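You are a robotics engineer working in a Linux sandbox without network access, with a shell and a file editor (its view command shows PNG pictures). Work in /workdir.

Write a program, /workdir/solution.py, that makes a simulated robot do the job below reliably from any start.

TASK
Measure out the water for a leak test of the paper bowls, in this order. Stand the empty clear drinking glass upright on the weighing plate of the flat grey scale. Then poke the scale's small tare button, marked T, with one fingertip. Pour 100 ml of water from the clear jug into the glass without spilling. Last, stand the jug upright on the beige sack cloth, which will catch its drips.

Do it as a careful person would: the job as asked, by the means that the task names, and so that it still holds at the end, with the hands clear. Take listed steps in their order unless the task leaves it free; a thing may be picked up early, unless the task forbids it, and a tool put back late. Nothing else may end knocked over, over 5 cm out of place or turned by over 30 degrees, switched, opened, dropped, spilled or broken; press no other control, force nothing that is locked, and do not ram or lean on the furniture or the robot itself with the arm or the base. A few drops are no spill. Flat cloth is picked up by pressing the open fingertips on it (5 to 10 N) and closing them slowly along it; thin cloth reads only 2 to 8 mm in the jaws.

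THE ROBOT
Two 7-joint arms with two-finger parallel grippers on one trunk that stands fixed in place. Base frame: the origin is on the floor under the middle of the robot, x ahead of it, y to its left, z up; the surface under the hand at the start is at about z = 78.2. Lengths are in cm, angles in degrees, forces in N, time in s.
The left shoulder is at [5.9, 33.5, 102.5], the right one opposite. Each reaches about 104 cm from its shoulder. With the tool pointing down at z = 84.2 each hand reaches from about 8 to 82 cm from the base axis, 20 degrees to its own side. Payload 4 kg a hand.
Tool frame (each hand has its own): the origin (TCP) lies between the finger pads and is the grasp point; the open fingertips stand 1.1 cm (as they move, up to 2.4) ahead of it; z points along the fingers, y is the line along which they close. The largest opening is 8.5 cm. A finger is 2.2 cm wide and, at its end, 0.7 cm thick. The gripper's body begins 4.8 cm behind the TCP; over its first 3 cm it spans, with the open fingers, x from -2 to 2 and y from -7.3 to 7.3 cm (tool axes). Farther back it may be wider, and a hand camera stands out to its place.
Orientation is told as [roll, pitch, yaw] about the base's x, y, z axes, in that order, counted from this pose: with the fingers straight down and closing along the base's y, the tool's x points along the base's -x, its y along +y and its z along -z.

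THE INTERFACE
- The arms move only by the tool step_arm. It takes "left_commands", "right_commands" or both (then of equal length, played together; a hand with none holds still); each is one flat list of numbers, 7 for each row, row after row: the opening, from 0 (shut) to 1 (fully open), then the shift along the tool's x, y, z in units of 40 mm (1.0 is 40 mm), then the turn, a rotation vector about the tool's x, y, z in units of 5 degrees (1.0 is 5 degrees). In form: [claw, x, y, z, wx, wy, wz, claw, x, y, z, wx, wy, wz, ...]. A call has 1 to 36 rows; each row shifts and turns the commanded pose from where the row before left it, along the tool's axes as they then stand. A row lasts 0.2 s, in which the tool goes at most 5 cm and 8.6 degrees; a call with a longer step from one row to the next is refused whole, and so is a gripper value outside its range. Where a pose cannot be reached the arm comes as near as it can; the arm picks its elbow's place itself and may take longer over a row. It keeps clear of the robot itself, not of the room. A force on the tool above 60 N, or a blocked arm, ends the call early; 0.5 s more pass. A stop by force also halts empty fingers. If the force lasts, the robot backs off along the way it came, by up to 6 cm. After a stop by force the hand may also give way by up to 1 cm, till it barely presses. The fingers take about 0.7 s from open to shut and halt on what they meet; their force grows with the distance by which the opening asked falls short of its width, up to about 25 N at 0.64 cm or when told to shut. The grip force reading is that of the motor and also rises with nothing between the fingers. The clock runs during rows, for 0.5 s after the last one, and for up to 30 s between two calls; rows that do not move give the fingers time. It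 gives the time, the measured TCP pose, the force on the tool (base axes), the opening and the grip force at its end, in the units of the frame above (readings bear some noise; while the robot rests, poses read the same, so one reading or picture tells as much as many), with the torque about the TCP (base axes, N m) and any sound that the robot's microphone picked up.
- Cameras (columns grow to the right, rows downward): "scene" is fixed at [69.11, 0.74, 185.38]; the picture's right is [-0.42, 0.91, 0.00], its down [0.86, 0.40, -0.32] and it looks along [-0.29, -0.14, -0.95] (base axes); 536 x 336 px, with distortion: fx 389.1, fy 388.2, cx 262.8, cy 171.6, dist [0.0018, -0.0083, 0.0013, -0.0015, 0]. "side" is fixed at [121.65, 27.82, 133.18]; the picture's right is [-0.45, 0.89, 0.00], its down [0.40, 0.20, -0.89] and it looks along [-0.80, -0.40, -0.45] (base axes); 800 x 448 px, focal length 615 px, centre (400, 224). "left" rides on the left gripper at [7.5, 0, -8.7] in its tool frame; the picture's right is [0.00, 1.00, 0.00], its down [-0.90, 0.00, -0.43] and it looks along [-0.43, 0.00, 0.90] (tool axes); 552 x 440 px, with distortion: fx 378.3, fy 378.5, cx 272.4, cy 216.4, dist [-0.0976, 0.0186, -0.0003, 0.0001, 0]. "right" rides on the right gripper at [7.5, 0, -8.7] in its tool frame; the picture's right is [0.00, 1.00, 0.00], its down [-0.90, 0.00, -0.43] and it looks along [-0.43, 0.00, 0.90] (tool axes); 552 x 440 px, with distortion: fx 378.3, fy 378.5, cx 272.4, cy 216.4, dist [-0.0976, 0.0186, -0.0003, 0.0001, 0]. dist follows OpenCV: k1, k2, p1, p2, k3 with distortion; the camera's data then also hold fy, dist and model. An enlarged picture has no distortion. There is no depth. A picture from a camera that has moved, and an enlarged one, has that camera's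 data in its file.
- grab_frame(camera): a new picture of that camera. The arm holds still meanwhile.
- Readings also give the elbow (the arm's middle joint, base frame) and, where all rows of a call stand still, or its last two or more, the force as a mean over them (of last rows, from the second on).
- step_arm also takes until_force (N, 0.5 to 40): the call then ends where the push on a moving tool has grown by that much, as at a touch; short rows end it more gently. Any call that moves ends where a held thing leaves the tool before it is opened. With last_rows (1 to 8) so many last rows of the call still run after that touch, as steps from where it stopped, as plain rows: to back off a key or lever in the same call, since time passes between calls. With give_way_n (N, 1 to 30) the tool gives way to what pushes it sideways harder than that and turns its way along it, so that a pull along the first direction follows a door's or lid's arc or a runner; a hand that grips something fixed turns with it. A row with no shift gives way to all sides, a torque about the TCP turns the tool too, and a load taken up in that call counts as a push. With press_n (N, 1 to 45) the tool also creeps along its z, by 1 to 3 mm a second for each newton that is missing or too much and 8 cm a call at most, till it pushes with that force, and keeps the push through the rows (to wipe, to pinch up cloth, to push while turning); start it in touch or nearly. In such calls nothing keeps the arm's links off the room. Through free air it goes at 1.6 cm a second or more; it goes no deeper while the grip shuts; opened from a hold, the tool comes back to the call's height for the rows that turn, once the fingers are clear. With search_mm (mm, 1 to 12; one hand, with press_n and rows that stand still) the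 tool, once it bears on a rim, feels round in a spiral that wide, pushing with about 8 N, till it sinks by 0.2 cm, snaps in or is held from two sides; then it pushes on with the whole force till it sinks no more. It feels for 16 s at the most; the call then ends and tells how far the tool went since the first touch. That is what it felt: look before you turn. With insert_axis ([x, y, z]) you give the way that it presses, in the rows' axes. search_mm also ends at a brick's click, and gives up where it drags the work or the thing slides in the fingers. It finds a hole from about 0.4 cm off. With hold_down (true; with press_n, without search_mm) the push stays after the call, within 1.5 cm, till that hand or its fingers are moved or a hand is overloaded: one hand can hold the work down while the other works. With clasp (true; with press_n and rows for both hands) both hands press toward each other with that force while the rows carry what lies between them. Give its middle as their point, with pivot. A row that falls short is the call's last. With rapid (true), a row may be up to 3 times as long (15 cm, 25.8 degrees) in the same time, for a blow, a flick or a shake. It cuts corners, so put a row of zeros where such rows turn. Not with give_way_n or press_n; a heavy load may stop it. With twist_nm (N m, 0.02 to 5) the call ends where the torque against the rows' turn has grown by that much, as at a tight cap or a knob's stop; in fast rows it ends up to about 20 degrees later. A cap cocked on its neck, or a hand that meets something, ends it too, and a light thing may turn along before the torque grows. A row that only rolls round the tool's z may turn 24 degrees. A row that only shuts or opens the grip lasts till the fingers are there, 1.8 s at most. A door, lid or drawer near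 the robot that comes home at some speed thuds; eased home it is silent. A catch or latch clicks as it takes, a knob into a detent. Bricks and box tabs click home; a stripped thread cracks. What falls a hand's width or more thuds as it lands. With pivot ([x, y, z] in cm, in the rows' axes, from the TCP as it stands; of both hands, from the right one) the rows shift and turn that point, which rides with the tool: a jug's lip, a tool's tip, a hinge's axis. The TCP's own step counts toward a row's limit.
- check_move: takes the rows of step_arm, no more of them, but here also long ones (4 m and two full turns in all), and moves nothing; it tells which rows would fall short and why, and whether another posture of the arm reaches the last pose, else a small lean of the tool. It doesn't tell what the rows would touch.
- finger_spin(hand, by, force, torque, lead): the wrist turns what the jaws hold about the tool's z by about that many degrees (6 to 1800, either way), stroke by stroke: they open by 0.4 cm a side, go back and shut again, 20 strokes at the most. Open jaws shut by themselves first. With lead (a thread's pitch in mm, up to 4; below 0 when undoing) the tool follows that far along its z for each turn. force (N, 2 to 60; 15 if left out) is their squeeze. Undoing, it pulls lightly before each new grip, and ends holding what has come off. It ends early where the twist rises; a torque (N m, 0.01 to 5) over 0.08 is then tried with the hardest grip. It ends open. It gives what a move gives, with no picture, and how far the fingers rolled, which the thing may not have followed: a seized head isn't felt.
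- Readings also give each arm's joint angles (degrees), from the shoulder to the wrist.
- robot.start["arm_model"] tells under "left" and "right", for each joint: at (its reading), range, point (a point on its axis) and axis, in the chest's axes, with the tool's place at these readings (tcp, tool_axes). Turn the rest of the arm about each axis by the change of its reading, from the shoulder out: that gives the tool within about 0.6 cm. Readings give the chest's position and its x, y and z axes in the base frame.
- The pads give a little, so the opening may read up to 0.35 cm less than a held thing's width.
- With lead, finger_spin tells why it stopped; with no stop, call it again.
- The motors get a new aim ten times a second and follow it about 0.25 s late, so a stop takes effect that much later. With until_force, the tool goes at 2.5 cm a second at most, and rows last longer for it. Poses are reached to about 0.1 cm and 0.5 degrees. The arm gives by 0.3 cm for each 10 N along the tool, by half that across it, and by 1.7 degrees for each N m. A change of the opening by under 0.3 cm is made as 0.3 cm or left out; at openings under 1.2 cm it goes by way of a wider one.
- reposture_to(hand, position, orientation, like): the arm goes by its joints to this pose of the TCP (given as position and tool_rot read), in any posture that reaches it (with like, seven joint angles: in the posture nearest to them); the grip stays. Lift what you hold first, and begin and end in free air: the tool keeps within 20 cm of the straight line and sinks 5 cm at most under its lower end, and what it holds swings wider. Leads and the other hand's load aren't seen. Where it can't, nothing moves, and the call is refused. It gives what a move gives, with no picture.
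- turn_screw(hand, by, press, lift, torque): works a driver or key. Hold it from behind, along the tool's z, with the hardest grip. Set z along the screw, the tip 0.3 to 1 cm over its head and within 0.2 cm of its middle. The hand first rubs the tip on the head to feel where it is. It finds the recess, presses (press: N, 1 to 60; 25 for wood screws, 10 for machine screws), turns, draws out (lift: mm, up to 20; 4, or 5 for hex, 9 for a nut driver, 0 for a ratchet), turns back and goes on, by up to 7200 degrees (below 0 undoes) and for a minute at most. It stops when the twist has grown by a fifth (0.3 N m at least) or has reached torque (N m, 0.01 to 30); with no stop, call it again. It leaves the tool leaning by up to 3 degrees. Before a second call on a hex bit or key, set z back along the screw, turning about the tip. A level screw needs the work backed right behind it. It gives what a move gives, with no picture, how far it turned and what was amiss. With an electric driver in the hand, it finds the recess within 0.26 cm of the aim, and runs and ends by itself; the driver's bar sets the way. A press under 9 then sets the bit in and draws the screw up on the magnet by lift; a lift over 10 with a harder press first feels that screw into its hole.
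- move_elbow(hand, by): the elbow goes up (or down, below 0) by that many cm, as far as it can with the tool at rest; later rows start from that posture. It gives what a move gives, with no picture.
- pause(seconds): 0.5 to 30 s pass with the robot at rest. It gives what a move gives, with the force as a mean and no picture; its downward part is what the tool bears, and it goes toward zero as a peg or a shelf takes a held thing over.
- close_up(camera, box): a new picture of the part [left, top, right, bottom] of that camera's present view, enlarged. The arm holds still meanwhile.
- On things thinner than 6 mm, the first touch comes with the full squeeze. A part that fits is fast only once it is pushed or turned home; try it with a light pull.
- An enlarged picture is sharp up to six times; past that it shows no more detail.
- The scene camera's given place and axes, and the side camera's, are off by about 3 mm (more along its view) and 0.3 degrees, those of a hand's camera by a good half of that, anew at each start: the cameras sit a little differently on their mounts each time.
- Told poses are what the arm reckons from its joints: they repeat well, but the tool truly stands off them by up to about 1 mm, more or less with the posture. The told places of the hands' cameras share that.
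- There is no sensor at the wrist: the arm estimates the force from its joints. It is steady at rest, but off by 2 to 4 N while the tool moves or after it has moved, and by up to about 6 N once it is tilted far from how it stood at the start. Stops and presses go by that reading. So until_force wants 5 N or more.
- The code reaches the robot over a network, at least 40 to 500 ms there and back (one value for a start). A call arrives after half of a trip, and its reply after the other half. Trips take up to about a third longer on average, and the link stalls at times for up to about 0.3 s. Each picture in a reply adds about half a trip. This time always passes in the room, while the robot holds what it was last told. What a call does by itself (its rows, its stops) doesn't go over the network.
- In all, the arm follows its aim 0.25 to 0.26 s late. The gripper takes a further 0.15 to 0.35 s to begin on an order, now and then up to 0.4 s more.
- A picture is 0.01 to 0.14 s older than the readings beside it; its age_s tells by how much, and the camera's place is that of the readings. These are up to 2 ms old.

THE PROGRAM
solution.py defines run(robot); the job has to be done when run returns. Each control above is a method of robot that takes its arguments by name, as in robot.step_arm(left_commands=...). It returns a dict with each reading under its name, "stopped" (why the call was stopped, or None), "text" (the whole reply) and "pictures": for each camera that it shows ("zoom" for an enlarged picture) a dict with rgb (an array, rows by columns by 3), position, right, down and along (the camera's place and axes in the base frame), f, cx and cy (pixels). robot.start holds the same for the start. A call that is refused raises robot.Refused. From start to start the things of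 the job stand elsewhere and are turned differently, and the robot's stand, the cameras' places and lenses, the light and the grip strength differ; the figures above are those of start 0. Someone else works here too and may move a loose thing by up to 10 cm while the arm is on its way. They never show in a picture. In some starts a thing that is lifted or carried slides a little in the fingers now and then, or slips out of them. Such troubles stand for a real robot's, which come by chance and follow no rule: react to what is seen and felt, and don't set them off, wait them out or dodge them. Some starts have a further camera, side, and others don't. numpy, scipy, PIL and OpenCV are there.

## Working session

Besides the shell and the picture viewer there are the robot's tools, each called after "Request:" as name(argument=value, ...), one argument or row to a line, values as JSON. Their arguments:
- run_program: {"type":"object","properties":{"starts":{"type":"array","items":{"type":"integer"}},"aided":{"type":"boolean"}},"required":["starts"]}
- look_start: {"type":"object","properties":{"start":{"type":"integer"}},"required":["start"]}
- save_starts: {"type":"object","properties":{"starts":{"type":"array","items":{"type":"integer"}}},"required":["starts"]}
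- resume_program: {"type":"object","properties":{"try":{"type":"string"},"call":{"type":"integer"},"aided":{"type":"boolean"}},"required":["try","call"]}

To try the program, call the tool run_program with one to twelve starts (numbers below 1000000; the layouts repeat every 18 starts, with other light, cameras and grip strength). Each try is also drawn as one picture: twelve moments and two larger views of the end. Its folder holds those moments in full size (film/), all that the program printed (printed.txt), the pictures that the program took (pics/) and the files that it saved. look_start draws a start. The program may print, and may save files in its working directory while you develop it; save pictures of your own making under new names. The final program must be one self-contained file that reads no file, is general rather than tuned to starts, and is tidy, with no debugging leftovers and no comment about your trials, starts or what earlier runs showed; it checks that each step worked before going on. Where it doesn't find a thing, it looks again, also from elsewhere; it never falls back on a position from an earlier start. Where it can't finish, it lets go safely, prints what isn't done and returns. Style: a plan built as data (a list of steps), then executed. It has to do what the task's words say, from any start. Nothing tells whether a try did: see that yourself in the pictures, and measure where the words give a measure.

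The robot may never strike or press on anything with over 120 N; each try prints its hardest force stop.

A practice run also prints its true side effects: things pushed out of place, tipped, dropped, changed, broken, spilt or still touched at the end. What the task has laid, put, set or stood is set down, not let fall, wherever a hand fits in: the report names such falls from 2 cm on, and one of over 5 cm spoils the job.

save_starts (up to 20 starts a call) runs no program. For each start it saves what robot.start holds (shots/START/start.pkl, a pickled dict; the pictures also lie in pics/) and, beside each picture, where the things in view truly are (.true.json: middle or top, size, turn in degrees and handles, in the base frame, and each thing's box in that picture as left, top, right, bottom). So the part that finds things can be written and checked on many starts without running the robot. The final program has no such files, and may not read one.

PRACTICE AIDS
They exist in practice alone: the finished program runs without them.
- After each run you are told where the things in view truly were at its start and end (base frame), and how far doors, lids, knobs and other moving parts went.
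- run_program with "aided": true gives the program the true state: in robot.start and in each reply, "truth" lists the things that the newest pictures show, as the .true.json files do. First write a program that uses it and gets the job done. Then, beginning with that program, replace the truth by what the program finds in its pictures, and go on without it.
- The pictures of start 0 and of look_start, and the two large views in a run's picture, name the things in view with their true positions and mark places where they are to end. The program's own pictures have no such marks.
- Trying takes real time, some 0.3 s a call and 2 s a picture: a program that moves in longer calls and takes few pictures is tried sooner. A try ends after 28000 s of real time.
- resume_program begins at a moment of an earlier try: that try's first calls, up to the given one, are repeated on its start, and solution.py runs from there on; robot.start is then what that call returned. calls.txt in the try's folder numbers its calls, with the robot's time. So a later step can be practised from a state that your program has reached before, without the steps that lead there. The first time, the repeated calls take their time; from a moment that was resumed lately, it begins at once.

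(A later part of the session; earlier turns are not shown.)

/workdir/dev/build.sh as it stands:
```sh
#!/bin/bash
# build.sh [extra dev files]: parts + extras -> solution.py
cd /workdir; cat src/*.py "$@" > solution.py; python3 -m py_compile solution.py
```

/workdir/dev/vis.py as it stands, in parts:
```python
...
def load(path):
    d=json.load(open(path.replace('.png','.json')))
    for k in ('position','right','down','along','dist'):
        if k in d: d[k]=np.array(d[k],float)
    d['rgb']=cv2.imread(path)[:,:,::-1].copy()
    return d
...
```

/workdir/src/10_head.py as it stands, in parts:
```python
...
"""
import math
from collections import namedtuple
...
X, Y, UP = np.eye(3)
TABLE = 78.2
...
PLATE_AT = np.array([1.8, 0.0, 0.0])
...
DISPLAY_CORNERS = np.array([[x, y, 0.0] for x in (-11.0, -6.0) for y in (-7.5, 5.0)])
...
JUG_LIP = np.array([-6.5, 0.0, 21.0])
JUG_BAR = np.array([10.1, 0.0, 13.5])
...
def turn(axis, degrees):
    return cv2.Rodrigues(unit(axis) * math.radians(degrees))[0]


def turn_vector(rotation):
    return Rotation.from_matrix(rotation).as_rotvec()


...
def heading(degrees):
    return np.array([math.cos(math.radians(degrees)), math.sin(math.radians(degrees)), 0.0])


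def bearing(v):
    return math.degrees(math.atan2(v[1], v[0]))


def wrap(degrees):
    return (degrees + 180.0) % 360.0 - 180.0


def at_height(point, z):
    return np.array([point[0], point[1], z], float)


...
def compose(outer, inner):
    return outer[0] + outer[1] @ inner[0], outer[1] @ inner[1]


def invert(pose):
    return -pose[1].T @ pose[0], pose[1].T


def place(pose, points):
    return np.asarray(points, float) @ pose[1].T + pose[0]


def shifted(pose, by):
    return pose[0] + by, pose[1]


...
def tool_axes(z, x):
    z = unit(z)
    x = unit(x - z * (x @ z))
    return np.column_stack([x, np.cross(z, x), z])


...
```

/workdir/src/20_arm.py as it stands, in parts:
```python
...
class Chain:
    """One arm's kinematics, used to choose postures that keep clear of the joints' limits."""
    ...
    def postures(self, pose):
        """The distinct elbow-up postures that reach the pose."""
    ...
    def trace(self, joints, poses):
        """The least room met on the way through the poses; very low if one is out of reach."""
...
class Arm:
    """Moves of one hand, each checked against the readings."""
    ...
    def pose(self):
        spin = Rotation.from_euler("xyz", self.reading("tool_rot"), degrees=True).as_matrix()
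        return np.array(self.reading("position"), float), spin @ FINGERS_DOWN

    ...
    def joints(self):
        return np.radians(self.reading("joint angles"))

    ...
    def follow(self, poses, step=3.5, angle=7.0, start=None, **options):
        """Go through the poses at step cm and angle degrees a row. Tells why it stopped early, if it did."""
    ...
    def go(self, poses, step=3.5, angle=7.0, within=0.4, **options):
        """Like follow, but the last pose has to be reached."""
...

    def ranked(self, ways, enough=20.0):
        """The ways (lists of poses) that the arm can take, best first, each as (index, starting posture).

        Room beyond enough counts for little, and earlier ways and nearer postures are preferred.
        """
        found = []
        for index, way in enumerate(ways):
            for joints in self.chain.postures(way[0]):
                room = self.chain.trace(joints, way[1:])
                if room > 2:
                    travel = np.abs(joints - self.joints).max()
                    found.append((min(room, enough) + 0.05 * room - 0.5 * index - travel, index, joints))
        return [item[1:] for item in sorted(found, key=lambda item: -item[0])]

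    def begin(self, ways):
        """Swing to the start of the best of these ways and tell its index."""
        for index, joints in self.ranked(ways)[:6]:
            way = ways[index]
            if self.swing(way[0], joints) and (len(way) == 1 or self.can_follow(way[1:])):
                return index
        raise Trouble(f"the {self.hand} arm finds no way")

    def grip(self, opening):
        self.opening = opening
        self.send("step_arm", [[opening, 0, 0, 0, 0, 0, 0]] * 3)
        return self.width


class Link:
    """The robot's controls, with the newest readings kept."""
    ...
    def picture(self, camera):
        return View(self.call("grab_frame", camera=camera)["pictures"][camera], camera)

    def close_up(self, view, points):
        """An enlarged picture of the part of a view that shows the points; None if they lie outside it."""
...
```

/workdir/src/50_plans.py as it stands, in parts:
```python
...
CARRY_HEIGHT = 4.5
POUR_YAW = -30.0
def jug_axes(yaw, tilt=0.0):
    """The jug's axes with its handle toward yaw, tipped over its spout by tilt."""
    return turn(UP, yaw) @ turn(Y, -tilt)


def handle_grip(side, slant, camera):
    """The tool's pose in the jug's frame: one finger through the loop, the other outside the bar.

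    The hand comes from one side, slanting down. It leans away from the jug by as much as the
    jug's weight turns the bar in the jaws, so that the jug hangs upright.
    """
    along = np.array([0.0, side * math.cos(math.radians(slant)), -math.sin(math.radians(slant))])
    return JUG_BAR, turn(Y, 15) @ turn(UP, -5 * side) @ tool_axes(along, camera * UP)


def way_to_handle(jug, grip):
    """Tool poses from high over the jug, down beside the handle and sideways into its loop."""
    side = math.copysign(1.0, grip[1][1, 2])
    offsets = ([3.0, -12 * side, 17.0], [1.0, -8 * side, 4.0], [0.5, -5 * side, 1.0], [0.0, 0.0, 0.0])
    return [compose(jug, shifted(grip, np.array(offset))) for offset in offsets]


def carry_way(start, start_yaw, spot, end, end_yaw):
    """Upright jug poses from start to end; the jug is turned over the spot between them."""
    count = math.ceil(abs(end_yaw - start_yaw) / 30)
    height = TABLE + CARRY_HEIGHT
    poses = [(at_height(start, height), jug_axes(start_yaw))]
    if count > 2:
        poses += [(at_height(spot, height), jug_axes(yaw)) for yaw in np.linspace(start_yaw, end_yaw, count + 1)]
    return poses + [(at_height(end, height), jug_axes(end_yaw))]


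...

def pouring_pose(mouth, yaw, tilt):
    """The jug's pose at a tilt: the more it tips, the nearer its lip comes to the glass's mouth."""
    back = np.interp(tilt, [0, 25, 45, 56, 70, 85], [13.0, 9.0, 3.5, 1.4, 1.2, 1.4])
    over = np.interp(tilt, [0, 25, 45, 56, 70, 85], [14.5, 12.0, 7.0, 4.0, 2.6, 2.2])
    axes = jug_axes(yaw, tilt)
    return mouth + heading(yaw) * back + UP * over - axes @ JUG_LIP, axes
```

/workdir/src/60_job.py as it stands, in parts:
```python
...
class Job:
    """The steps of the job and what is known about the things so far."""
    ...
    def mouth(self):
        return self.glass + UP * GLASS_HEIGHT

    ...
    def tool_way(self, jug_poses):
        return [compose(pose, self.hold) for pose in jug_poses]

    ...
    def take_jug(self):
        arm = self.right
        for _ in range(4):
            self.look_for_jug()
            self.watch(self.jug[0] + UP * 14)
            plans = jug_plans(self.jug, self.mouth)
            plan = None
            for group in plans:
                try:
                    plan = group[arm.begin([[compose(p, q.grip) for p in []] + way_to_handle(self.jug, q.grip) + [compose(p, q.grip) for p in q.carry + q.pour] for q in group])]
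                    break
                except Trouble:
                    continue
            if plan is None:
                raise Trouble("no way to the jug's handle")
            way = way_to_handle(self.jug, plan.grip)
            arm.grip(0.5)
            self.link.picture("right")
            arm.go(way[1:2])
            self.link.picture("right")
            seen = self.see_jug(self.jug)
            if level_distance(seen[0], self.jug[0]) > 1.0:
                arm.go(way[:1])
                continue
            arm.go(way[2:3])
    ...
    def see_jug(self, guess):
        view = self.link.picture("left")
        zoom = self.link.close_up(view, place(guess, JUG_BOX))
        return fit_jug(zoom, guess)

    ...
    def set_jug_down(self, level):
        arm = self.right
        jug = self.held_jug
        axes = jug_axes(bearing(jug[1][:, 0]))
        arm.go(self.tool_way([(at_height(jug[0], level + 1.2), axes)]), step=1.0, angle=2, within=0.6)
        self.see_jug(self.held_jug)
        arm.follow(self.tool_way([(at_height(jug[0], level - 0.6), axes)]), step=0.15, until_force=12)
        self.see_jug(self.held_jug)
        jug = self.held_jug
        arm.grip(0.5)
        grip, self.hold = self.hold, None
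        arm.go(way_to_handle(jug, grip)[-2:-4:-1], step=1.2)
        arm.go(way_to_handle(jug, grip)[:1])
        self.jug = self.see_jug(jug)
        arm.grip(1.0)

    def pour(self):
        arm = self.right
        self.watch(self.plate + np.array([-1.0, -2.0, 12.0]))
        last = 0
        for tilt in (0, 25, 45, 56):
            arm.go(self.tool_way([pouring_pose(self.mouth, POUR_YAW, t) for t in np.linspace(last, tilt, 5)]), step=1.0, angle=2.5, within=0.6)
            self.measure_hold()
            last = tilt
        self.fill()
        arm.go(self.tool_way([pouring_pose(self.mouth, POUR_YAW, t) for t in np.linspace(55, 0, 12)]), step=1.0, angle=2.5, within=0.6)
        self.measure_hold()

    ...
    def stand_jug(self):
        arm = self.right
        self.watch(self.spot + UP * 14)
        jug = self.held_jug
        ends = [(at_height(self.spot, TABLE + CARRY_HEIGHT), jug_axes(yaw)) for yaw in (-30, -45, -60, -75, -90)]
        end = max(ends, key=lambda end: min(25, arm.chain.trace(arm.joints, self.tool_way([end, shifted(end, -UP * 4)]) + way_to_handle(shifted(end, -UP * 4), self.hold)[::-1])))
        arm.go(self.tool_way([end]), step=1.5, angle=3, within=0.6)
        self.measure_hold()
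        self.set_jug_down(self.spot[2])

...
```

```bash
cd /workdir; cat > dev/plan_map.py <<'E'
import sys,pickle,time
exec(''.join(open(f'/workdir/src/{n}.py').read() for n in ('10_head','20_arm','30_view','50_plans')))
d=pickle.load(open(f'/workdir/shots/0/start.pkl','rb')); ch=Chain(d,'right')
np.set_printoptions(precision=0,suppress=True,linewidth=200)
print(np.degrees(ch.low),np.degrees(ch.high))
for pos in ([33,-30],[41,-28],[49,-25]):
  print(pos,' '.join('%5d'%y for y in range(-180,180,15)))
  for side in (1,-1):
   for cam in (-1,1):
    for slant in (50,56):
      row=[]
      for yaw in range(-180,180,15):
        jug=(at_height(pos,TABLE),jug_axes(yaw)); way=way_to_handle(jug,handle_grip(side,slant,cam))
        best=(-99,'')
        for j in ch.postures(way[-1]):
            r=min(ch.trace(j,way[::-1]),ch.trace(j,[shifted(way[-1],UP*4)]))
            free=np.degrees(np.minimum(j-ch.low,ch.high-j))*ch.ROOM_WEIGHT
            best=max(best,(round(r),'abcdefg'[free.argmin()]))
        row.append('%4d%s'%best if best[0]>-50 else '    .')
      print('%2d %2d %2d'%(side,cam,slant),' '.join(row))
E
python3 dev/plan_map.py
```

```text
[-175. -126. -175.    2. -175. -117. -175.] [175. 126. 175. 145. 175. 117. 175.]
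[33, -30]  -180  -165  -150  -135  -120  -105   -90   -75   -60   -45   -30   -15     0    15    30    45    60    75    90   105   120   135   150   165
 1 -1 50   12d     .     .     .     .     .     .     .   13d   26d   29d   20d   11g    1f     .     .     .     .     .     .     .     .    6d   13d
 1 -1 56    9d     .     .     .     .     .     .    3d   17d   31d   30d   22d   13g    4g     .     .     .     .     .     .     .    6d   13d   19d
 1  1 50    7e     .     .     .     .     .     .     .   12d   26d   27g   21g   12e    1g     .     .     .     .     .     .     .     .    4e    6e
 1  1 56    7d     .     .     .     .     .     .    3d   17d   31d   30g   22g   13g    4g     .     .     .     .     .     .     .    3g    5e    6e
-1 -1 50    0g   15d   11d    4d     .     .     .     .     .     .     .     .    6g   16g   25d   34d   24d   10d     .     .     .     .     .     .
-1 -1 56     .   11d   17d   11d    4d     .     .     .     .     .     .    0e    8g   17g   26g   34d   29d   15d    1d     .     .     .     .     .
-1  1 50    0g    7e    6e    2g     .     .     .     .     .     .     .     .    6g   17g   26g   30g   24d   10d     .     .     .     .     .     .
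-1  1 56     .    7d    6e    5e    2g     .     .     .     .     .     .    0e    8g   18g   27g   33g   29d   15d    2d     .     .     .     .     .
[41, -28]  -180  -165  -150  -135  -120  -105   -90   -75   -60   -45   -30   -15     0    15    30    45    60    75    90   105   120   135   150   165
 1 -1 50   21d   12d     .     .     .     .     .    4d   22d   39d   33g   20g    7e     .     .     .     .     .     .     .     .     .    1g   11d
 1 -1 56   24d    9d     .     .     .     .     .   11d   27d   43d   33g   20g    7g     .     .     .     .     .     .     .     .     .    8d   18d
 1  1 50   10e   12d     .     .     .     .     .    4d   21d   31g   31g   21g    7e     .     .     .     .     .     .     .     .     .    3g    9e
 1  1 56   10e    9d     .     .     .     .     .   11d   27d   36g   33g   20g    7g     .     .     .     .     .     .     .     .     .    5e    9e
-1 -1 50   10d   21d   10d    1g     .     .     .     .     .     .     .     .     .    8g   23g   36g   41d   23d    5d     .     .     .     .     .
-1 -1 56    8d   22d   18d    7d     .     .     .     .     .     .     .     .     .    8g   23g   35g   41g   29d   13d     .     .     .     .     .
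-1  1 50   11d   10e    9e    3g     .     .     .     .     .     .     .     .     .    9g   24g   34g   34g   23d    6d     .     .     .     .     .
-1  1 56    8d   10e    9e    5e     .     .     .     .     .     .     .     .     .    9g   23g   36g   38g   29d   13d     .     .     .     .     .
[49, -25]  -180  -165  -150  -135  -120  -105   -90   -75   -60   -45   -30   -15     0    15    30    45    60    75    90   105   120   135   150   165
 1 -1 50   21d   31d   15d    2d     .     .    0d   14d   33d   41g   36g   19g     .     .     .     .     .     .     .     .     .     .     .    5g
 1 -1 56   29d   28d   15d    4d     .     .    9g   22d   35g   39g   34g   17g     .     .     .     .     .     .     .     .     .     .     .   14d
 1  1 50   12e   15e   15d    2d     .     .    0d   15d   33g   35g   36g   19g     .     .     .     .     .     .     .     .     .     .     .    7g
 1  1 56   12e   13e   14d    4d     .     .    9g   22d   40g   40g   34g   17g     .     .     .     .     .     .     .     .     .     .     .   10e
-1 -1 50   24d   24d    9d     .     .     .     .     .     .     .     .     .     .     .   14g   34g   39g   38g   21d    4d     .     .     .   10d
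-1 -1 56   22d   31d   17d    3g     .     .     .     .     .     .     .     .     .     .   12g   31g   37g   34g   29d   13d    0d     .     .   10d
-1  1 50   15e   13e    9e     .     .     .     .     .     .     .     .     .     .     .   15g   35g   38g   38g   21d    4d     .     .     .   10d
-1  1 56   14d   13e   11e    5g     .     .     .     .     .     .     .     .     .     .   12g   32g   43g   44g   29d   13d    0d     .    1e   11d
```

```bash
cd /workdir; python3 - <<'E'
p='/workdir/src/50_plans.py'
s=open(p).read()
s=s.replace("([3.0, -12 * side, 17.0], [1.0, -8 * side, 4.0], [0.5, -5 * side, 1.0], [0.0, 0.0, 0.0])","([2.0, -1.0 * side, 19.0], [1.5, -6.0 * side, 11.0], [0.5, -5.5 * side, 1.2], [0.0, 0.0, 0.0])")
open(p,'w').write(s)
E
python3 dev/plan_map.py
```

```text
[-175. -126. -175.    2. -175. -117. -175.] [175. 126. 175. 145. 175. 117. 175.]
[33, -30]  -180  -165  -150  -135  -120  -105   -90   -75   -60   -45   -30   -15     0    15    30    45    60    75    90   105   120   135   150   165
 1 -1 50   12d     .     .     .     .     .     .     .   13d   26d   40d   31d   22g   14f    6f    1f     .     .     .     .    0f    5d   11d   15d
 1 -1 56    9d     .     .     .     .     .     .    3d   17d   31d   40d   31d   23g   15g    8f    4f    1f     .    0f    3f    6f   11d   15d   19d
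 1  1 50    8e     .     .     .     .     .     .     .   12d   26d   27g   26g   22g   14g    6g    0g     .     .     .     .     .    3g    5e    7e
 1  1 56    8d     .     .     .     .     .     .    3d   17d   31d   30g   29g   23g   15g    8g    3g    0g     .    0g    2g    6g    5g    5e    7e
-1 -1 50    0g   15d   14d   10d    4d     .     .     .     .     .    3f   10f   18g   27g   36d   38d   24d   10d     .     .     .     .     .     .
-1 -1 56     .   11d   19d   15d   10d    6f    2f     .    0f    2f    6f   11f   19g   27g   35g   41d   29d   16d    2d     .     .     .     .     .
-1  1 50    0g    8e    6e    5e    3g     .     .     .     .     .    2g    9g   19g   28g   29g   29g   24d   10d     .     .     .     .     .     .
-1  1 56     .    8d    6e    5e    6g    5g    2g    0g     .    1g    5g   11g   19g   27g   32g   33g   29d   16d    2d     .     .     .     .     .
[41, -28]  -180  -165  -150  -135  -120  -105   -90   -75   -60   -45   -30   -15     0    15    30    45    60    75    90   105   120   135   150   165
 1 -1 50   27d   12d     .     .     .     .     .    4d   21d   38d   41g   31g   19g    7f    0e     .     .     .     .     .     .    0f    9f   18d
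 1 -1 56   24d    9d     .     .     .     .     .   10d   27d   35d   39g   29g   18g    7f    0e     .     .     .     .     .     .    7f   15d   24d
 1  1 50   12e   12d     .     .     .     .     .    3d   21d   31g   31g   30g   19g    7g    0e     .     .     .     .     .     .    3g    7e    9e
 1  1 56   11e    9d     .     .     .     .     .   10d   27d   36g   34g   30g   18g    7g    0e     .     .     .     .     .     .    4e    8e    9e
-1 -1 50   10d   26d   18d    9f    0f     .     .     .     .     .     .    0e    9f   21g   34g   40g   36d   23d    5d     .     .     .     .     .
-1 -1 56    8d   22d   23d   15d    7f     .     .     .     .     .     .    0e    8f   20g   32g   37g   33g   29d   12d     .     .     .     .     .
-1  1 50   11d   12e   10e    7e    2g     .     .     .     .     .     .    0e    9g   22g   33g   34g   34g   23d    5d     .     .     .     .     .
-1  1 56    8d   11e    9e    8e    5e    0e     .     .     .     .     .    0e    9g   21g   33g   37g   38g   29d   12d     .     .     .     .     .
[49, -25]  -180  -165  -150  -135  -120  -105   -90   -75   -60   -45   -30   -15     0    15    30    45    60    75    90   105   120   135   150   165
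 1 -1 50   30d   31d   15d    2d     .     .     .   14d   30d   34g   37g   29g   13e     .     .     .     .     .     .     .     .     .    3f   17f
 1 -1 56   37d   28d   15d    4d     .     .    9g   20d   27g   31g   35g   25g    9e     .     .     .     .     .     .     .     .     .   11f   23d
 1  1 50   13e   16e   15d    2d     .     .    0d   14d   33g   35g   36g   29g   13e     .     .     .     .     .     .     .     .     .    5g   11e
 1  1 56   13e   15e   15d    4d     .     .    9g   22d   40g   40g   39g   25g    9e     .     .     .     .     .     .     .     .    1g    8e   11e
-1 -1 50   24d   34d   20d    7f     .     .     .     .     .     .     .     .     .    7f   26g   36g   33g   30g   21d    4d     .     .     .   10d
-1 -1 56   22d   37d   27d   14f    2f     .     .     .     .     .     .     .     .    3g   21g   34g   30g   26g   22d   12d     .     .     .   10d
-1  1 50   17e   15e   12e    5g     .     .     .     .     .     .     .     .     .    8g   27g   38g   38g   38g   21d    4d     .     .     .   10d
-1  1 56   15d   14e   12e   10e    3g     .     .     .     .     .     .     .     .    3g   22g   39g   43g   44g   28d   12d    0d     .    1e   11d
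```

```bash
cd /workdir; python3 - <<'E'
p='/workdir/src/50_plans.py'
s=open(p).read()
a=s.index("    offsets = ("); b=s.index("def carry_way")
s=s[:a]+'''    stations = (([2.0, -3.0, 19.0], 25), ([1.5, -6.0, 11.0], 12), ([0.5, -5.5, 1.2], 0), ([0.0, 0.0, 0.0], 0))
    return [compose(jug, (grip[0] + np.array(offset) * [1, side, 1], turn(X, -side * steeper) @ grip[1]))
            for offset, steeper in stations]


'''+s[b:]
open(p,'w').write(s)
E
python3 dev/plan_map.py
```

```text
[-175. -126. -175.    2. -175. -117. -175.] [175. 126. 175. 145. 175. 117. 175.]
[33, -30]  -180  -165  -150  -135  -120  -105   -90   -75   -60   -45   -30   -15     0    15    30    45    60    75    90   105   120   135   150   165
 1 -1 50   12d     .     .     .     .     .     .     .   12d   26d   34d   34d   29g   25f   22f   20f   20f   20f   22f   24f   27f   30d   32d   26d
 1 -1 56    9d     .     .     .     .     .     .    3d   17d   27d   32d   32d   28g   26g   24f   24f   25f   26f   29f   32f   34f   37d   35d   22d
 1  1 50    5e     .     .     .     .     .     .     .   12d   26d   27g   26g   25g   24g   22g   20g   18g   15g   12g   11g    9g    4g    3e    4e
 1  1 56    5d     .     .     .     .     .     .    3d   17d   31d   30g   29g   27g   25g   23g   20g   18g   15g   13g   11g    9g    3g    2e    3e
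-1 -1 50    0g   15d   29d   32d   29d   27f   24f   22f   20f   20f   21f   23f   27g   31g   36d   32d   24d   10d     .     .     .     .     .     .
-1 -1 56     .   11d   24d   37d   36d   34f   31f   28f   26f   25f   24f   25f   27g   30g   34g   30d   25d   15d    2d     .     .     .     .     .
-1  1 50    0g    5e    4e    3e    5g   10g   12g   13g   16g   19g   21g   23g   27g   28g   29g   29g   24d   10d     .     .     .     .     .     .
-1  1 56     .    5d    3e    2e    4g   10g   12g   13g   16g   20g   22g   25g   27g   30g   32g   33g   29d   15d    2d     .     .     .     .     .
[41, -28]  -180  -165  -150  -135  -120  -105   -90   -75   -60   -45   -30   -15     0    15    30    45    60    75    90   105   120   135   150   165
 1 -1 50   28d   12d     .     .     .     .     .    4d   20d   26d   31g   29g   21g   15f   11f    8f    6f    5f    8f   13f   20f   28f   34f   40d
 1 -1 56   24d    9d     .     .     .     .     .   10d   18d   24d   30g   25g   19g   15f   13f   13f   13f   14f   17f   23f   30f   37f   42d   39d
 1  1 50    6e    7d     .     .     .     .     .    3d   21d   31g   31g   29g   21g   15g   11g    8g    5g    5g    8g   10g    7g    4e    4e    5g
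 1  1 56    5g    5d     .     .     .     .     .   10d   27d   36g   31g   25g   19g   15g   13g   12g   13g   14g   12g   10g    8g    4e    4e    5g
-1 -1 50   10d   26d   40d   35f   29f   21f   13f    8f    5f    6f    9f   11f   16f   22g   30g   30g   24d   19d    5d     .     .     .     .     .
-1 -1 56    8d   22d   37d   43d   38f   30f   23f   18f   14f   13f   13f   13f   15f   20g   26g   28g   22g   17d   11d     .     .     .     .     .
-1  1 50    7d    6e    5e    4e    4e    8g   10g    8g    5g    6g    8g   11g   16g   23g   30g   34g   34g   23d    5d     .     .     .     .     .
-1  1 56    5d    5e    4g    4e    4e    8g   10g   13g   14g   13g   13g   13g   16g   20g   26g   32g   38g   29d   12d     .     .     .     .     .
[49, -25]  -180  -165  -150  -135  -120  -105   -90   -75   -60   -45   -30   -15     0    15    30    45    60    75    90   105   120   135   150   165
 1 -1 50   48d   31d   15d    2d     .     .     .    9d   17d   23g   29g   18g    6f     .     .     .     .     .     .     .    2f   17f   29f   40f
 1 -1 56   44d   28d   15d    4d     .     .    9g    9d   16g   22g   22g   11g    0g     .     .     .     .     .     .    2f   15f   28f   39f   49d
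 1  1 50    8g    8g    8g    2d     .     .    0d   13d   33g   35g   30g   18g    6g     .     .     .     .     .     .     .    1g    6e    6e    7g
 1  1 56    8g    9g   11g    4d     .     .    9g   22d   40g   32g   22g   11g    0g     .     .     .     .     .     .    2g    6g    6e    5g    7g
-1 -1 50   24d   41d   43d   33f   21f    8f     .     .     .     .     .     .     .    2f   15g   27g   22g   17g   10d    4d     .     .     .   10d
-1 -1 56   22d   37d   51d   42f   32f   20f    7f     .     .     .     .     .     .     .    8g   19g   21g   15g    9d    9g     .     .     .   10d
-1  1 50    6g    6g    6e    6e    6e    5g     .     .     .     .     .     .     .    2g   15g   28g   38g   38g   21d    4d     .     .     .    6g
-1  1 56    8g    6g    6g    5g    6e    6e    6g     .     .     .     .     .     .     .    8g   19g   30g   40g   28d   11d    0d     .    1e   10d
```

```bash
cd /workdir; python3 - <<'E'
p='/workdir/src/50_plans.py'
s=open(p).read()
a=s.index("def handle_grip"); b=s.index("def way_to_handle")
s=s[:a]+s[a:b].replace("def handle_grip(side, slant, camera):","def handle_grip(side, slant):").replace("camera * UP","-UP")+s[b:]
a=s.index("def carry_way"); b=s.index("def pouring_pose")
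s=s[:a]+'''def turning_way(jug, grip, middle, by):
    """Upright poses that turn the jug near middle, giving way so that the wrist's circle is smaller."""
    yaw = bearing(jug[1][:, 0])
    wrist = at_height(grip[0] - 31 * grip[1][:, 2], 0.0)
    poses = []
    for now in np.linspace(yaw, yaw + by, math.ceil(abs(by) / 30) + 1):
        poses.append((at_height(middle, TABLE + CARRY_HEIGHT) - 0.25 * jug_axes(now) @ wrist, jug_axes(now)))
    return poses


JugPlan = namedtuple("JugPlan", "grip carry pour")


def jug_plans(jug, mouth):
    """Ways to handle the jug: those that lead to pouring, then those that only turn it for a new grip."""
    middle = np.array([42.0, mouth[1] - 30.0, 0.0])
    lifted = shifted(jug, UP * CARRY_HEIGHT)
    pour = [pouring_pose(mouth, POUR_YAW, tilt) for tilt in range(0, 90, 10)]
    short = wrap(POUR_YAW - bearing(jug[1][:, 0]))
    direct, turning = [], []
    for by in (short, short - math.copysign(360, short)):
        for slant in (50, 56) if abs(by) < 250 else ():
            grip, other = handle_grip(1, slant), handle_grip(-1, slant)
            way = turning_way(jug, grip, middle, by) if abs(by) > 45 else []
            direct.append(JugPlan(grip, [lifted, *way, pour[0]], pour))
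            turning.append(JugPlan(other, [lifted, *turning_way(jug, other, middle, by)], []))
    return direct, turning


'''+s[b:]
open(p,'w').write(s)
E
python3 dev/plan_test.py
```

```text
[41, -28] -180 [[(24, 3, 1), (8, 2, 1)], [(10, 0, 1), (7, 1, 1), (2, 2, 1)]] 0.5s
[41, -28] -160 [[(8, 2, 1), (6, 3, 1)], [(26, 1, 1), (20, 0, 1), (3, 2, 1)]] 0.5s
[41, -28] -140 [[], [(27, 1, 1), (20, 0, 1)]] 0.3s
[41, -28] -120 [[], [(26, 1, 1), (20, 0, 1)]] 0.3s
[41, -28] -100 [[], [(27, 1, 1), (18, 0, 1)]] 0.3s
[41, -28] -80 [[(5, 1, 1), (4, 1, -1)], [(19, 1, 1), (9, 0, 1)]] 0.2s
[41, -28] -60 [[(20, 0, 1), (13, 1, 1), (7, 0, -1)], [(14, 1, 1), (5, 0, 1), (3, 1, -1)]] 0.2s
[41, -28] -40 [[(26, 0, 1), (10, 1, 1), (8, 0, -1)], [(14, 1, 1), (7, 0, 1), (4, 1, -1)]] 0.2s
[41, -28] -20 [[(26, 0, 1), (10, 1, 1), (8, 0, -1)], [(13, 1, 1), (10, 0, 1), (7, 0, -1)]] 0.2s
[41, -28] 0 [[(23, 0, 1), (15, 1, 1), (8, 0, -1)], [(16, 1, 1), (16, 0, 1), (7, 0, -1)]] 0.2s
[41, -28] 20 [[(15, 1, 1), (14, 0, 1), (8, 0, -1)], [(25, 0, 1), (22, 1, 1), (7, 0, -1)]] 0.2s
[41, -28] 40 [[(13, 1, 1), (9, 0, 1), (7, 0, -1)], [(31, 0, 1), (28, 1, 1), (6, 1, -1)]] 0.2s
[41, -28] 60 [[(13, 1, 1), (6, 0, 1), (4, 1, -1)], [(24, 0, 1), (22, 1, 1), (6, 0, -1)]] 0.3s
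[41, -28] 80 [[(15, 1, 1), (6, 0, 1), (2, 1, -1)], [(17, 0, 1), (16, 1, 1), (6, 0, -1)]] 0.2s
[41, -28] 100 [[(21, 1, 1), (11, 0, 1), (2, 2, 1)], [(2, 1, -1)]] 0.5s
[41, -28] 120 [[(27, 1, 1), (7, 0, 1)], []] 0.5s
[41, -28] 140 [[(27, 1, 1), (7, 0, 1)], []] 0.7s
[41, -28] 160 [[(27, 3, 1), (7, 2, 1)], []] 0.6s
[33, -35] -180 [[], [(10, 0, 1), (6, 1, 1)]] 0.7s
[33, -35] -160 [[], [(24, 1, 1), (20, 0, 1)]] 0.5s
[33, -35] -140 [[], [(26, 1, 1), (20, 0, 1)]] 0.2s
[33, -35] -120 [[], [(27, 1, 1), (21, 0, 1)]] 0.2s
[33, -35] -100 [[], [(28, 1, 1), (22, 0, 1)]] 0.2s
[33, -35] -80 [[(8, 1, 1), (2, 0, 1), (2, 0, -1)], [(27, 1, 1), (21, 0, 1)]] 0.2s
[33, -35] -60 [[(11, 1, 1), (11, 0, 1), (6, 0, -1)], [(25, 1, 1), (20, 0, 1), (2, 0, -1)]] 0.2s
[33, -35] -40 [[(12, 1, 1), (11, 0, 1), (6, 0, -1)], [(24, 1, 1), (21, 0, 1), (4, 0, -1)]] 0.2s
[33, -35] -20 [[(15, 1, 1), (11, 0, 1), (6, 0, -1)], [(25, 1, 1), (25, 0, 1), (5, 0, -1)]] 0.2s
[33, -35] 0 [[(15, 1, 1), (11, 0, 1), (4, 1, -1)], [(30, 0, 1), (29, 1, 1), (6, 0, -1)]] 0.2s
[33, -35] 20 [[(15, 1, 1), (11, 0, 1), (3, 1, -1)], [(36, 0, 1), (34, 1, 1), (6, 0, -1)]] 0.2s
[33, -35] 40 [[(15, 1, 1), (11, 0, 1)], [(30, 0, 1), (28, 1, 1), (6, 0, -1)]] 0.3s
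[33, -35] 60 [[(15, 1, 1), (11, 0, 1)], [(20, 1, 1), (14, 0, 1), (6, 0, -1)]] 0.2s
[33, -35] 80 [[(15, 1, 1), (11, 0, 1)], []] 0.2s
[33, -35] 100 [[(15, 1, 1)], []] 0.4s
[33, -35] 120 [[(15, 1, 1)], []] 0.4s
[33, -35] 140 [[(15, 1, 1)], []] 0.4s
[33, -35] 160 [[(15, 3, 1)], []] 0.4s
[48, -18] -180 [[(24, 3, 1), (17, 2, 1), (5, 0, 1)], [(16, 1, 1), (16, 0, 1), (5, 2, -1)]] 0.5s
[48, -18] -160 [[(24, 3, 1), (9, 2, 1), (5, 0, 1)], [(25, 1, 1), (18, 0, 1)]] 0.5s
[48, -18] -140 [[], [(25, 1, 1), (18, 0, 1)]] 0.2s
[48, -18] -120 [[], [(25, 1, 1), (18, 0, 1)]] 0.2s
[48, -18] -100 [[], [(22, 1, 1), (11, 0, 1)]] 0.2s
[48, -18] -80 [[(5, 1, -1)], [(4, 1, 1)]] 0.2s
[48, -18] -60 [[(12, 0, 1), (11, 1, 1), (8, 0, -1)], []] 0.2s
[48, -18] -40 [[(20, 0, 1), (11, 1, 1), (10, 0, -1)], []] 0.2s
[48, -18] -20 [[(27, 0, 1), (10, 0, -1), (9, 1, -1)], []] 0.1s
[48, -18] 0 [[(13, 0, 1), (10, 0, -1), (6, 1, 1)], []] 0.1s
[48, -18] 20 [[], []] 0.1s
[48, -18] 40 [[], [(14, 0, 1), (7, 1, 1), (5, 0, -1)]] 0.1s
[48, -18] 60 [[], [(24, 0, 1), (23, 1, 1), (4, 0, -1)]] 0.1s
[48, -18] 80 [[], [(18, 0, 1), (16, 1, 1), (4, 0, -1)]] 0.2s
[48, -18] 100 [[], [(11, 0, 1), (10, 1, 1), (6, 2, -1)]] 0.4s
[48, -18] 120 [[(4, 1, 1)], [(3, 1, -1)]] 0.5s
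[48, -18] 140 [[(24, 1, 1), (12, 0, 1)], []] 0.5s
[48, -18] 160 [[(24, 3, 1), (11, 2, 1)], []] 0.6s
```

```bash
cd /workdir; cat > src/50_plans.py <<'E'
# ---------------------------------------------------------------- ways for the jug

CARRY_HEIGHT = 4.5
POUR_YAW = -30.0

# Stations on the way to the handle: the shift from the grip in the jug's frame, and how much steeper the hand stands.
INTO_LOOP = [([0.5, -5.5, 1.2], 0), ([0.0, 0.0, 0.0], 0)]
FROM_ABOVE = [([2.0, -3.0, 19.0], 25), ([1.5, -6.0, 11.0], 12)] + INTO_LOOP
FROM_BESIDE = [([-12.0, -14.0, 17.0], 10), ([-2.0, -11.0, 3.0], 0)] + INTO_LOOP

JugPlan = namedtuple("JugPlan", "grip stations carry pour")


def jug_axes(yaw, tilt=0.0):
    """The jug's axes with its handle toward yaw, tipped over its spout by tilt."""
    return turn(UP, yaw) @ turn(Y, -tilt)


def handle_grip(side, slant):
    """The tool's pose in the jug's frame: one finger through the loop, the other outside the bar.

    The hand comes from one side, slanting down. It leans away from the jug by as much as the
    jug's weight turns the bar in the jaws, so that the jug hangs upright.
    """
    along = np.array([0.0, side * math.cos(math.radians(slant)), -math.sin(math.radians(slant))])
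    return JUG_BAR, turn(Y, 15) @ turn(UP, -5 * side) @ tool_axes(along, -UP)


def way_to_handle(jug, grip, stations):
    """Tool poses from free air, down beside the handle and sideways into its loop."""
    side = math.copysign(1.0, grip[1][1, 2])
    return [compose(jug, (grip[0] + np.array(offset) * [1, side, 1], turn(X, -side * steeper) @ grip[1]))
            for offset, steeper in stations]


def turning_way(jug, grip, middle, by):
    """Upright poses that turn the jug near middle, giving way so that the wrist's circle is smaller."""
    yaw = bearing(jug[1][:, 0])
    wrist = at_height(grip[0] - 31 * grip[1][:, 2], 0.0)
    return [(at_height(middle, TABLE + CARRY_HEIGHT) - 0.25 * jug_axes(now) @ wrist, jug_axes(now))
            for now in np.linspace(yaw, yaw + by, math.ceil(abs(by) / 30) + 1)]


def pouring_pose(mouth, tilt):
    """The jug's pose at a tilt: the more it tips, the nearer its lip comes to the glass's mouth."""
    back = np.interp(tilt, [0, 25, 45, 56, 70, 85], [13.0, 9.0, 3.5, 1.4, 1.2, 1.4])
    over = np.interp(tilt, [0, 25, 45, 56, 70, 85], [14.5, 12.0, 7.0, 4.0, 2.6, 2.2])
    axes = jug_axes(POUR_YAW, tilt)
    return mouth + heading(POUR_YAW) * back + UP * over - axes @ JUG_LIP, axes


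def jug_plans(jug, mouth):
    """Ways to handle the jug: those that lead to pouring, and those that only turn it for a new grip."""
    middle = np.array([42.0, mouth[1] - 30.0, 0.0])
    lifted = shifted(jug, UP * CARRY_HEIGHT)
    pour = [pouring_pose(mouth, tilt) for tilt in range(0, 90, 10)]
    short = wrap(POUR_YAW - bearing(jug[1][:, 0]))
    turns = [by for by in (short, short - math.copysign(360, short)) if abs(by) < 250]
    direct, turning = [], []
    for by, stations, slant in itertools.product(turns, (FROM_ABOVE, FROM_BESIDE), (50, 56)):
        grip, other = handle_grip(1, slant), handle_grip(-1, slant)
        way = turning_way(jug, grip, middle, by) if abs(by) > 45 else []
        direct.append(JugPlan(grip, stations, [lifted, *way, pour[0]], pour))
        turning.append(JugPlan(other, stations, [lifted, *turning_way(jug, other, middle, by)], []))
    return direct, turning


def whole_way(jug, plan):
    return way_to_handle(jug, plan.grip, plan.stations) + [compose(pose, plan.grip) for pose in plan.carry + plan.pour]


E
sed -i 's/^import math$/import itertools\nimport math/' src/10_head.py
cat > dev/plan_test.py <<'E'
import sys,pickle,time
exec(''.join(open(f'/workdir/src/{n}.py').read() for n in ('10_head','20_arm','30_view','50_plans')))
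d=pickle.load(open(f'/workdir/shots/0/start.pkl','rb')); ch=Chain(d,'right')
np.set_printoptions(precision=0,suppress=True,linewidth=200)
print(' '*10,' '.join('%7d'%y for y in range(-180,180,20)))
for mouth,pos in (([43.3,5],[41,-28]),([38.3,0],[31,-35]),([48.3,10],[48,-18]),([48.3,5],[52,-30]),([38.3,5],[32,-15]),([43.3,5],[45,-48])):
  mouth=at_height(mouth,89.2); row=[]
  for yaw in range(-180,180,20):
    jug=(at_height(pos,TABLE),jug_axes(yaw)); out=[]; t=time.time()
    for gi,g in enumerate(jug_plans(jug,mouth)):
        best=[-9]
        for k,q in enumerate(g):
            way=whole_way(jug,q)
            for j in ch.postures(way[0]):
                if j[5]>0: best.append(round(ch.trace(j,way[1:])))
        out.append(max(best))
    row.append('%3d/%3d'%tuple(out))
  print('%10s'%pos,' '.join(row))
E
python3 dev/plan_test.py
```

```text
              -180    -160    -140    -120    -100     -80     -60     -40     -20       0      20      40      60      80     100     120     140     160
 [41, -28]  24/ 11   8/ 26  -9/ 27  -9/ 26  -9/ 27   5/ 19  20/ 14  26/ 14  26/ 13  24/ 17  15/ 29  13/ 36  13/ 36  15/ 17  21/  2  27/ -9  27/ -9  27/ -9
 [31, -35]   0/  8  -9/ 21  -9/ 26  -9/ 27  -9/ 27   6/ 28  11/ 27  12/ 26  15/ 27  15/ 31  15/ 36  15/ 32  15/ 16  15/ -9  15/ -9  15/ -9  15/ -9  14/ -9
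 [48, -18]  24/ 17  24/ 25   0/ 25  -9/ 25  -9/ 22   1/  4  14/ -9  28/ -9  28/ -9  28/ -9  12/ 14  -9/ 31  -9/ 31  -9/ 28  -9/ 13   4/  1  24/ -9  24/  2
 [52, -30]  26/ 19  23/ 25   0/ 27  -9/ 24   1/  2  10/ -9  29/ -9  29/ -9  29/ -9  15/  8  -9/ 28  -9/ 36  -9/ 33  -9/ 19  -9/  3  16/ -9  27/  3  27/ 11
 [32, -15]  23/ -9  21/ -9  -9/ 18  -9/ 28  -9/ 28  -9/ 28  -9/ 27  13/ 22  21/ 20  20/ 19  21/ 20  21/ 26  17/ 34  19/ 34  21/ 21  24/  4  24/ -9  24/ -9
 [45, -48]  11/ 20  -9/ 24  -9/ 24   0/ 12   9/  0  15/ -9  26/ -9  26/  0  13/ 18  -9/ 33  -9/ 34  -9/ 31   1/ 13  13/  1  28/ -9  28/ -9  28/  6  26/ 11
```

```bash
cd /workdir; python3 - <<'E'
p='/workdir/src/60_job.py'
s=open(p).read()
a=s.index("            plans = jug_plans("); b=s.index("            arm.grip(0.5)")
s=s[:a]+'''            plans = sum(jug_plans(self.jug, self.mouth), [])
            plan = plans[arm.begin([whole_way(self.jug, plan) for plan in plans], enough=10)]
            way = way_to_handle(self.jug, plan.grip, plan.stations)
'''+s[b:]
s=s.replace("pouring_pose(self.mouth, POUR_YAW, t)","pouring_pose(self.mouth, t)")
s=s.replace("way_to_handle(shifted(end, -UP * 4), self.hold)[::-1]","way_to_handle(shifted(end, -UP * 4), self.hold, FROM_BESIDE)[::-1]")
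s=s.replace('''        arm.go(way_to_handle(jug, grip)[-2:-4:-1], step=1.2)
        arm.go(way_to_handle(jug, grip)[:1])
''','''        way = max((way_to_handle(jug, grip, stations)[::-1] for stations in (FROM_ABOVE, FROM_BESIDE)),
                  key=lambda way: min(15, arm.chain.trace(arm.joints, way)))
        arm.go(way[1:3], step=1.2)
        arm.go(way[3:])
''')
s=s.replace("for yaw in (-30, -45, -60, -75, -90)]","for yaw in (-30, -45, -60, -75, -90, -105, -120)]")
open(p,'w').write(s)
p='/workdir/src/20_arm.py'
s=open(p).read()
s=s.replace("def begin(self, ways):","def begin(self, ways, enough=20.0):").replace("self.ranked(ways)[:6]","self.ranked(ways, enough)[:6]").replace("def ranked(self, ways, enough=20.0)","def ranked(self, ways, enough)")
s=s.replace("travel = np.abs(joints - self.joints).max()\n","travel = np.abs(joints - self.joints).max() + (5 if joints[5] < 0 else 0)\n")
open(p,'w').write(s)
E
cat > dev/hooks.py <<'E'


# ================= dev hooks
import json, time, traceback
LOG = open('log.txt', 'w')
def log(*a):
    print(*a, file=LOG); LOG.flush()
def fmt(v, n=1): return '[' + ' '.join(f'{x:.{n}f}' for x in np.ravel(v)) + ']'
DEV = {'truth': {}, 'pics': [], 'n': 0}
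def _things(d):
    t = d.get('truth')
    return [] if t is None else (t['things'] if isinstance(t, dict) else t)
def _caller():
    names = [f.name for f in traceback.extract_stack()[:-2] if f.name not in ('call', '_call', 'send', '<module>', 'run', 'picture', 'close_up', '<lambda>', 'follow')]
    return '>'.join(names[-3:])
_link_call = Link.call
def _call(self, name, **kw):
    if not DEV['truth']:
        for t in _things(self.robot.start): DEV['truth'][t['name']] = t
    try:
        d = _link_call(self, name, **kw)
    except Exception as e:
        log('   REFUSED', name, str(e)[:200]); raise
    DEV['n'] += 1
    fresh = {t['name']: t for t in _things(d)}
    for n in ('tumbler', 'water jug', 'kitchen scale', 'sack cloth'):
        if n in fresh and n in DEV['truth']:
            m = np.linalg.norm(np.subtract(fresh[n]['centre'], DEV['truth'][n]['centre']))
            held = (n == 'tumbler' and 7 < self.readings['left_width'] < 8.3) or (n == 'water jug' and self.readings['right_width'] < 3)
            if m > 0.5 and not held: log('   !! MOVED', n, DEV['truth'][n]['centre'], '->', fresh[n]['centre'], fresh[n].get('yaw'), fresh[n].get('tilt'))
    DEV['truth'].update(fresh)
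    who = _caller()
    if name in ('grab_frame', 'close_up'):
        DEV['pics'].append({'n': DEV['n'], 'name': name, 'who': who, 'clock': self.readings['clock'], 'truth': {k: v for k, v in DEV['truth'].items() if 'paper' not in k}, 'fresh': list(fresh),
                            'left': [x.tolist() for x in Arm.pose.fget(_A(self, 'left'))], 'right': [x.tolist() for x in Arm.pose.fget(_A(self, 'right'))]})
        json.dump(DEV['pics'], open('pics.json', 'w'))
        log(DEV['n'], name, kw.get('camera'), who)
    elif name == 'check_move':
        log(DEV['n'], name, d['text'][:160].replace('\n', ' '))
    else:
        h = kw.get('hand') or ('left' if 'left_commands' in kw else 'right')
        r = self.readings
        log(DEV['n'], name, who, h[0], 't%.1f' % r['clock'], fmt(r[h + '_position']), fmt(r[h + '_tool_rot'], 0), 'F', fmt(r[h + '_ft_force']), 'w', r[h + '_width'], 'q', fmt(r[h + '_joint angles'], 0), d.get('stopped') or '', 'SOUND ' + str(d['sound']) if d.get('sound') else '')
    return d
class _A:
    def __init__(s, link, hand): s.link, s.hand = link, hand
    reading = Arm.reading
Link.call = _call

def true_scale():
    T = DEV['truth']; pan = np.array(T['kitchen scale pan']['top']); R = turn(UP, T['kitchen scale pan']['yaw'] + 90)
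    return pan - R @ PLATE_AT, R
def true_glass():
    t = DEV['truth']['tumbler']; return at_height(t['centre'], t['foot_top_z'][0])
def true_jug(J=None):
    J = J or DEV['truth']['water jug']
    c = np.array(J['centre']); v = np.array(J['handles'][0]) - c
    def f(w):
        R = Rotation.from_euler('xyz', w, degrees=True).as_matrix()
        ext = abs(R[2]) @ [17.5, 11.9, 21.0]
        return np.r_[(R @ [8.03, 0, 2.9] - v) / 0.04, wrap(w[2] - J['yaw']) / (0.3 if J['tilt'] < 55 else 30), (math.degrees(math.acos(min(1, R[2, 2]))) - J['tilt']) / 0.3, (ext - (J['foot_top_z'][1] - J['foot_top_z'][0])) / 0.05]
    y0 = J['yaw']
    best = min((least_squares(f, [a, -J['tilt'] * sg, y0]) for a in (-5, 5) for sg in (1, -1)), key=lambda r: r.cost)
    R = Rotation.from_euler('xyz', best.x, degrees=True).as_matrix()
    return c - R @ [2.2, 0, 10.5], R
def show_jug(p): 
    return fmt(p[0]) + ' ypr ' + fmt(Rotation.from_matrix(p[1]).as_euler('ZYX', degrees=True))
E
cat > dev/truth_eyes.py <<'E'
def find_scale(view): return true_scale()
def find_glass(view, scale): return true_glass()
def find_jug(view):
    p = true_jug(); log('   jug', show_jug(p)); return at_height(p[0], TABLE), jug_axes(bearing(p[1][:, 0]))
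def fit_jug(view, guess):
    p = true_jug(); d = compose(invert(guess), p)
    log('   jug', show_jug(p), 'off', fmt(d[0]), fmt(np.degrees(turn_vector(d[1]))), 'lip', fmt(place(p, JUG_LIP))); return p
def read_display(view, scale): return None
def find_cloth_spot(view):
    return at_height(np.array(DEV['truth']['sack cloth']['centre']) + [-7, 0, 0], TABLE + 0.3)
E
cat > dev/e4.py <<'E'
def _fill(self):
    arm = self.right
    view = self.link.picture('left')
    last = arm.pose
    for tilt in list(np.arange(58, 66, 2.0)) + list(np.arange(66, 78.1, 0.5)):
        goal = compose(pouring_pose(self.mouth, tilt), self.hold)
        arm.follow([goal], step=0.5, angle=0.5, start=last); last = goal
        log('TILT', tilt)
        self.link.close_up(view, place(self.scale, DISPLAY_CORNERS))
        if tilt % 2 == 0: self.see_jug(self.held_jug)
    arm.go(self.tool_way([pouring_pose(self.mouth, 65)]), step=1.0, angle=2.5, within=0.6)
Job.fill = _fill
E
dev/build.sh dev/hooks.py dev/truth_eyes.py dev/e4.py
```

```text
(no output)
```

Request:
run_program(
  starts=[6],
  aided=true,
)

```text
start 6: the program crashed; ended at 35 s after 13 calls; force stops 0; side effects: tumbler is still touched; picture: runs/012_start6/film.png
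truly, at the start (base frame, cm): tumbler middle [46.4, 24.0, 82.8], turned 112.0 degrees; kitchen scale pan top [43.3, 5.0, 80.0], turned -90.0 degrees; kitchen scale tare button middle [32.9, -0.5, 80.1], slid to -0.0 (shut 0.0, open 0.2); water jug middle [39.4, -30.1, 88.7], turned -47.0 degrees; sack cloth middle [80.7, -20.9, 79.0], its own corners [[69.3, 10.0, 78.3], [54.2, -34.8, 78.5], [91.3, -52.5, 79.4], [107.5, -4.9, 78.8]], 94% lying open; kitchen scale middle [41.5, 5.0, 79.1], turned -90.0 degrees
truly, at the end (base frame, cm): tumbler middle [44.8, 17.0, 82.9], turned 113.0 degrees; kitchen scale pan top [43.3, 4.9, 80.0], turned -90.0 degrees; kitchen scale tare button middle [32.9, -0.5, 80.1], slid to -0.0 (shut 0.0, open 0.2); water jug middle [39.4, -30.1, 88.7], turned -47.0 degrees; sack cloth middle [80.7, -20.9, 79.0], its own corners [[69.3, 10.0, 78.3], [54.2, -34.8, 78.5], [91.3, -52.5, 79.4], [107.5, -4.9, 78.8]], 94% lying open; kitchen scale middle [41.5, 4.9, 79.1], turned -90.0 degrees; paper offcut middle [61.3, 26.8, 78.7], turned -89.0 degrees; paper offcut middle [64.6, 24.4, 78.5], turned -86.0 degrees; paper offcut middle [65.1, 28.7, 78.7], turned -90.0 degrees; long paper trimming middle [63.6, 31.0, 79.2], its own corners [[56.8, 36.6, 79.0], [60.0, 32.0, 79.6], [71.0, 26.0, 78.5], [57.9, 37.5, 78.9]], 100% lying open; paper offcut middle [62.4, 33.0, 78.7], turned -90.0 degrees; paper offcut middle [63.4, 32.4, 78.9], turned -89.0 degrees; paper offcut middle [62.0, 36.6, 80.9], turned -99.0 degrees; paper offcut middle [61.6, 37.9, 78.4], turned -90.0 degrees; paper offcut middle [70.4, 31.3, 80.6], turned -90.0 degrees; foil paper bowl middle [70.9, 41.2, 79.9], turned -60.0 degrees
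truly, parts that move: kitchen scale tare button slides from 0 (shut) to 2 (open) mm: -0 at the start, -0 to -0 on the way, -0 at the end
Traceback (most recent call last):
  File "solution.py", line 692, in run
    step.action(job)
    ~~~~~~~~~~~^^^^^
  File "solution.py", line 535, in stand_glass
    arm.go([(at_height(grip, rest[2] + 1.5), spin), (rest + UP * 1.5, spin)], step=1.5)
    ~~~~~~^^^^^^^^^^^^^^^^^^^^^^^^^^^^^^^^^^^^^^^^^^^^^^^^^^^^^^^^^^^^^^^^^^^^^^^^^^^^^
  File "solution.py", line 277, in go
    raise Trouble(f"the {self.hand} hand did not get there: {stopped or 'out of reach'}")
<run_path>.Trouble: the left hand did not get there: stopped in row 11 (left hand): the held thing left the tool; the commanded pose is now the measured one
```

```bash
cd /workdir; cat runs/012_start6/log.txt; cat runs/012_start6/calls.txt | cut -c1-200; ls runs/012_start6/film
```

```text
1 reposture_to aim>begin>swing r t9.1 [37.0 -28.0 127.9] [-0 26 -180] F [0.6 -1.0 -0.8] w 8.51 q [14 -14 -0 81 6 89 -14]  
2 reposture_to aim>begin>swing l t17.2 [36.9 7.2 114.9] [-0 25 135] F [-0.6 0.3 0.6] w 8.51 q [32 -6 -4 98 -4 62 10]  
3 grab_frame left stand_glass>look_for_scale>search
4 step_arm aim>begin>swing l t20.2 [35.9 29.0 116.8] [0 25 180] F [-1.1 1.7 -0.2] w 8.51 q [15 -20 2 105 6 70 -14]  
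5 grab_frame left stand_glass>look_for_glass>search
6 step_arm stand_glass>begin>swing l t22.6 [46.5 24.0 108.2] [-0 -0 -180] F [-0.3 1.2 0.0] w 8.51 q [15 14 3 83 -0 83 -12]  
7 check_move every row is in reach
8 step_arm _run_code>stand_glass>go l t24.3 [46.5 23.9 95.1] [0 0 -180] F [0.2 1.3 0.2] w 8.51 q [14 20 3 101 -1 59 -12]  
9 grab_frame left _run_module_as_main>_run_code>stand_glass
10 step_arm _run_code>stand_glass>go l t25.7 [49.4 23.9 90.5] [0 0 180] F [0.0 0.2 -1.1] w 8.51 q [15 27 4 100 -3 54 -9]  
11 step_arm _run_code>stand_glass>go l t29.8 [46.3 24.1 85.0] [0 0 180] F [-0.3 1.3 -0.9] w 8.51 q [15 29 4 110 -3 42 -9]  
12 step_arm _run_code>stand_glass>grip l t32.0 [46.3 24.1 85.0] [0 0 -180] F [-1.8 1.8 0.1] w 7.92 q [15 29 4 109 -3 42 -10]  
   !! MOVED tumbler [46.4, 24.0, 82.8] -> [45.4, 17.0, 82.8] 104.0 0
13 step_arm _run_code>stand_glass>go l t34.9 [44.6 13.2 88.2] [-0 -0 180] F [0.3 1.7 -1.5] w 1.73 q [29 28 3 103 -2 50 -25] stopped in row 11 (left hand): the held thing left the tool; the commanded pose is now the measured one 
1 9.1 s reposture_to
2 17.2 s reposture_to
3 17.4 s grab_frame
4 20.2 s step_arm
5 20.4 s grab_frame
6 22.6 s step_arm
7 22.8 s check_move
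8 24.3 s step_arm
9 24.5 s grab_frame
10 25.7 s step_arm
11 29.8 s step_arm
12 32.0 s step_arm
13 34.9 s step_arm
00_0s.png
01_9s.png
02_9s.png
03_17s.png
04_17s.png
05_23s.png
06_23s.png
07_30s.png
08_30s.png
09_35s.png
10_35s.png
11_35s.png
```

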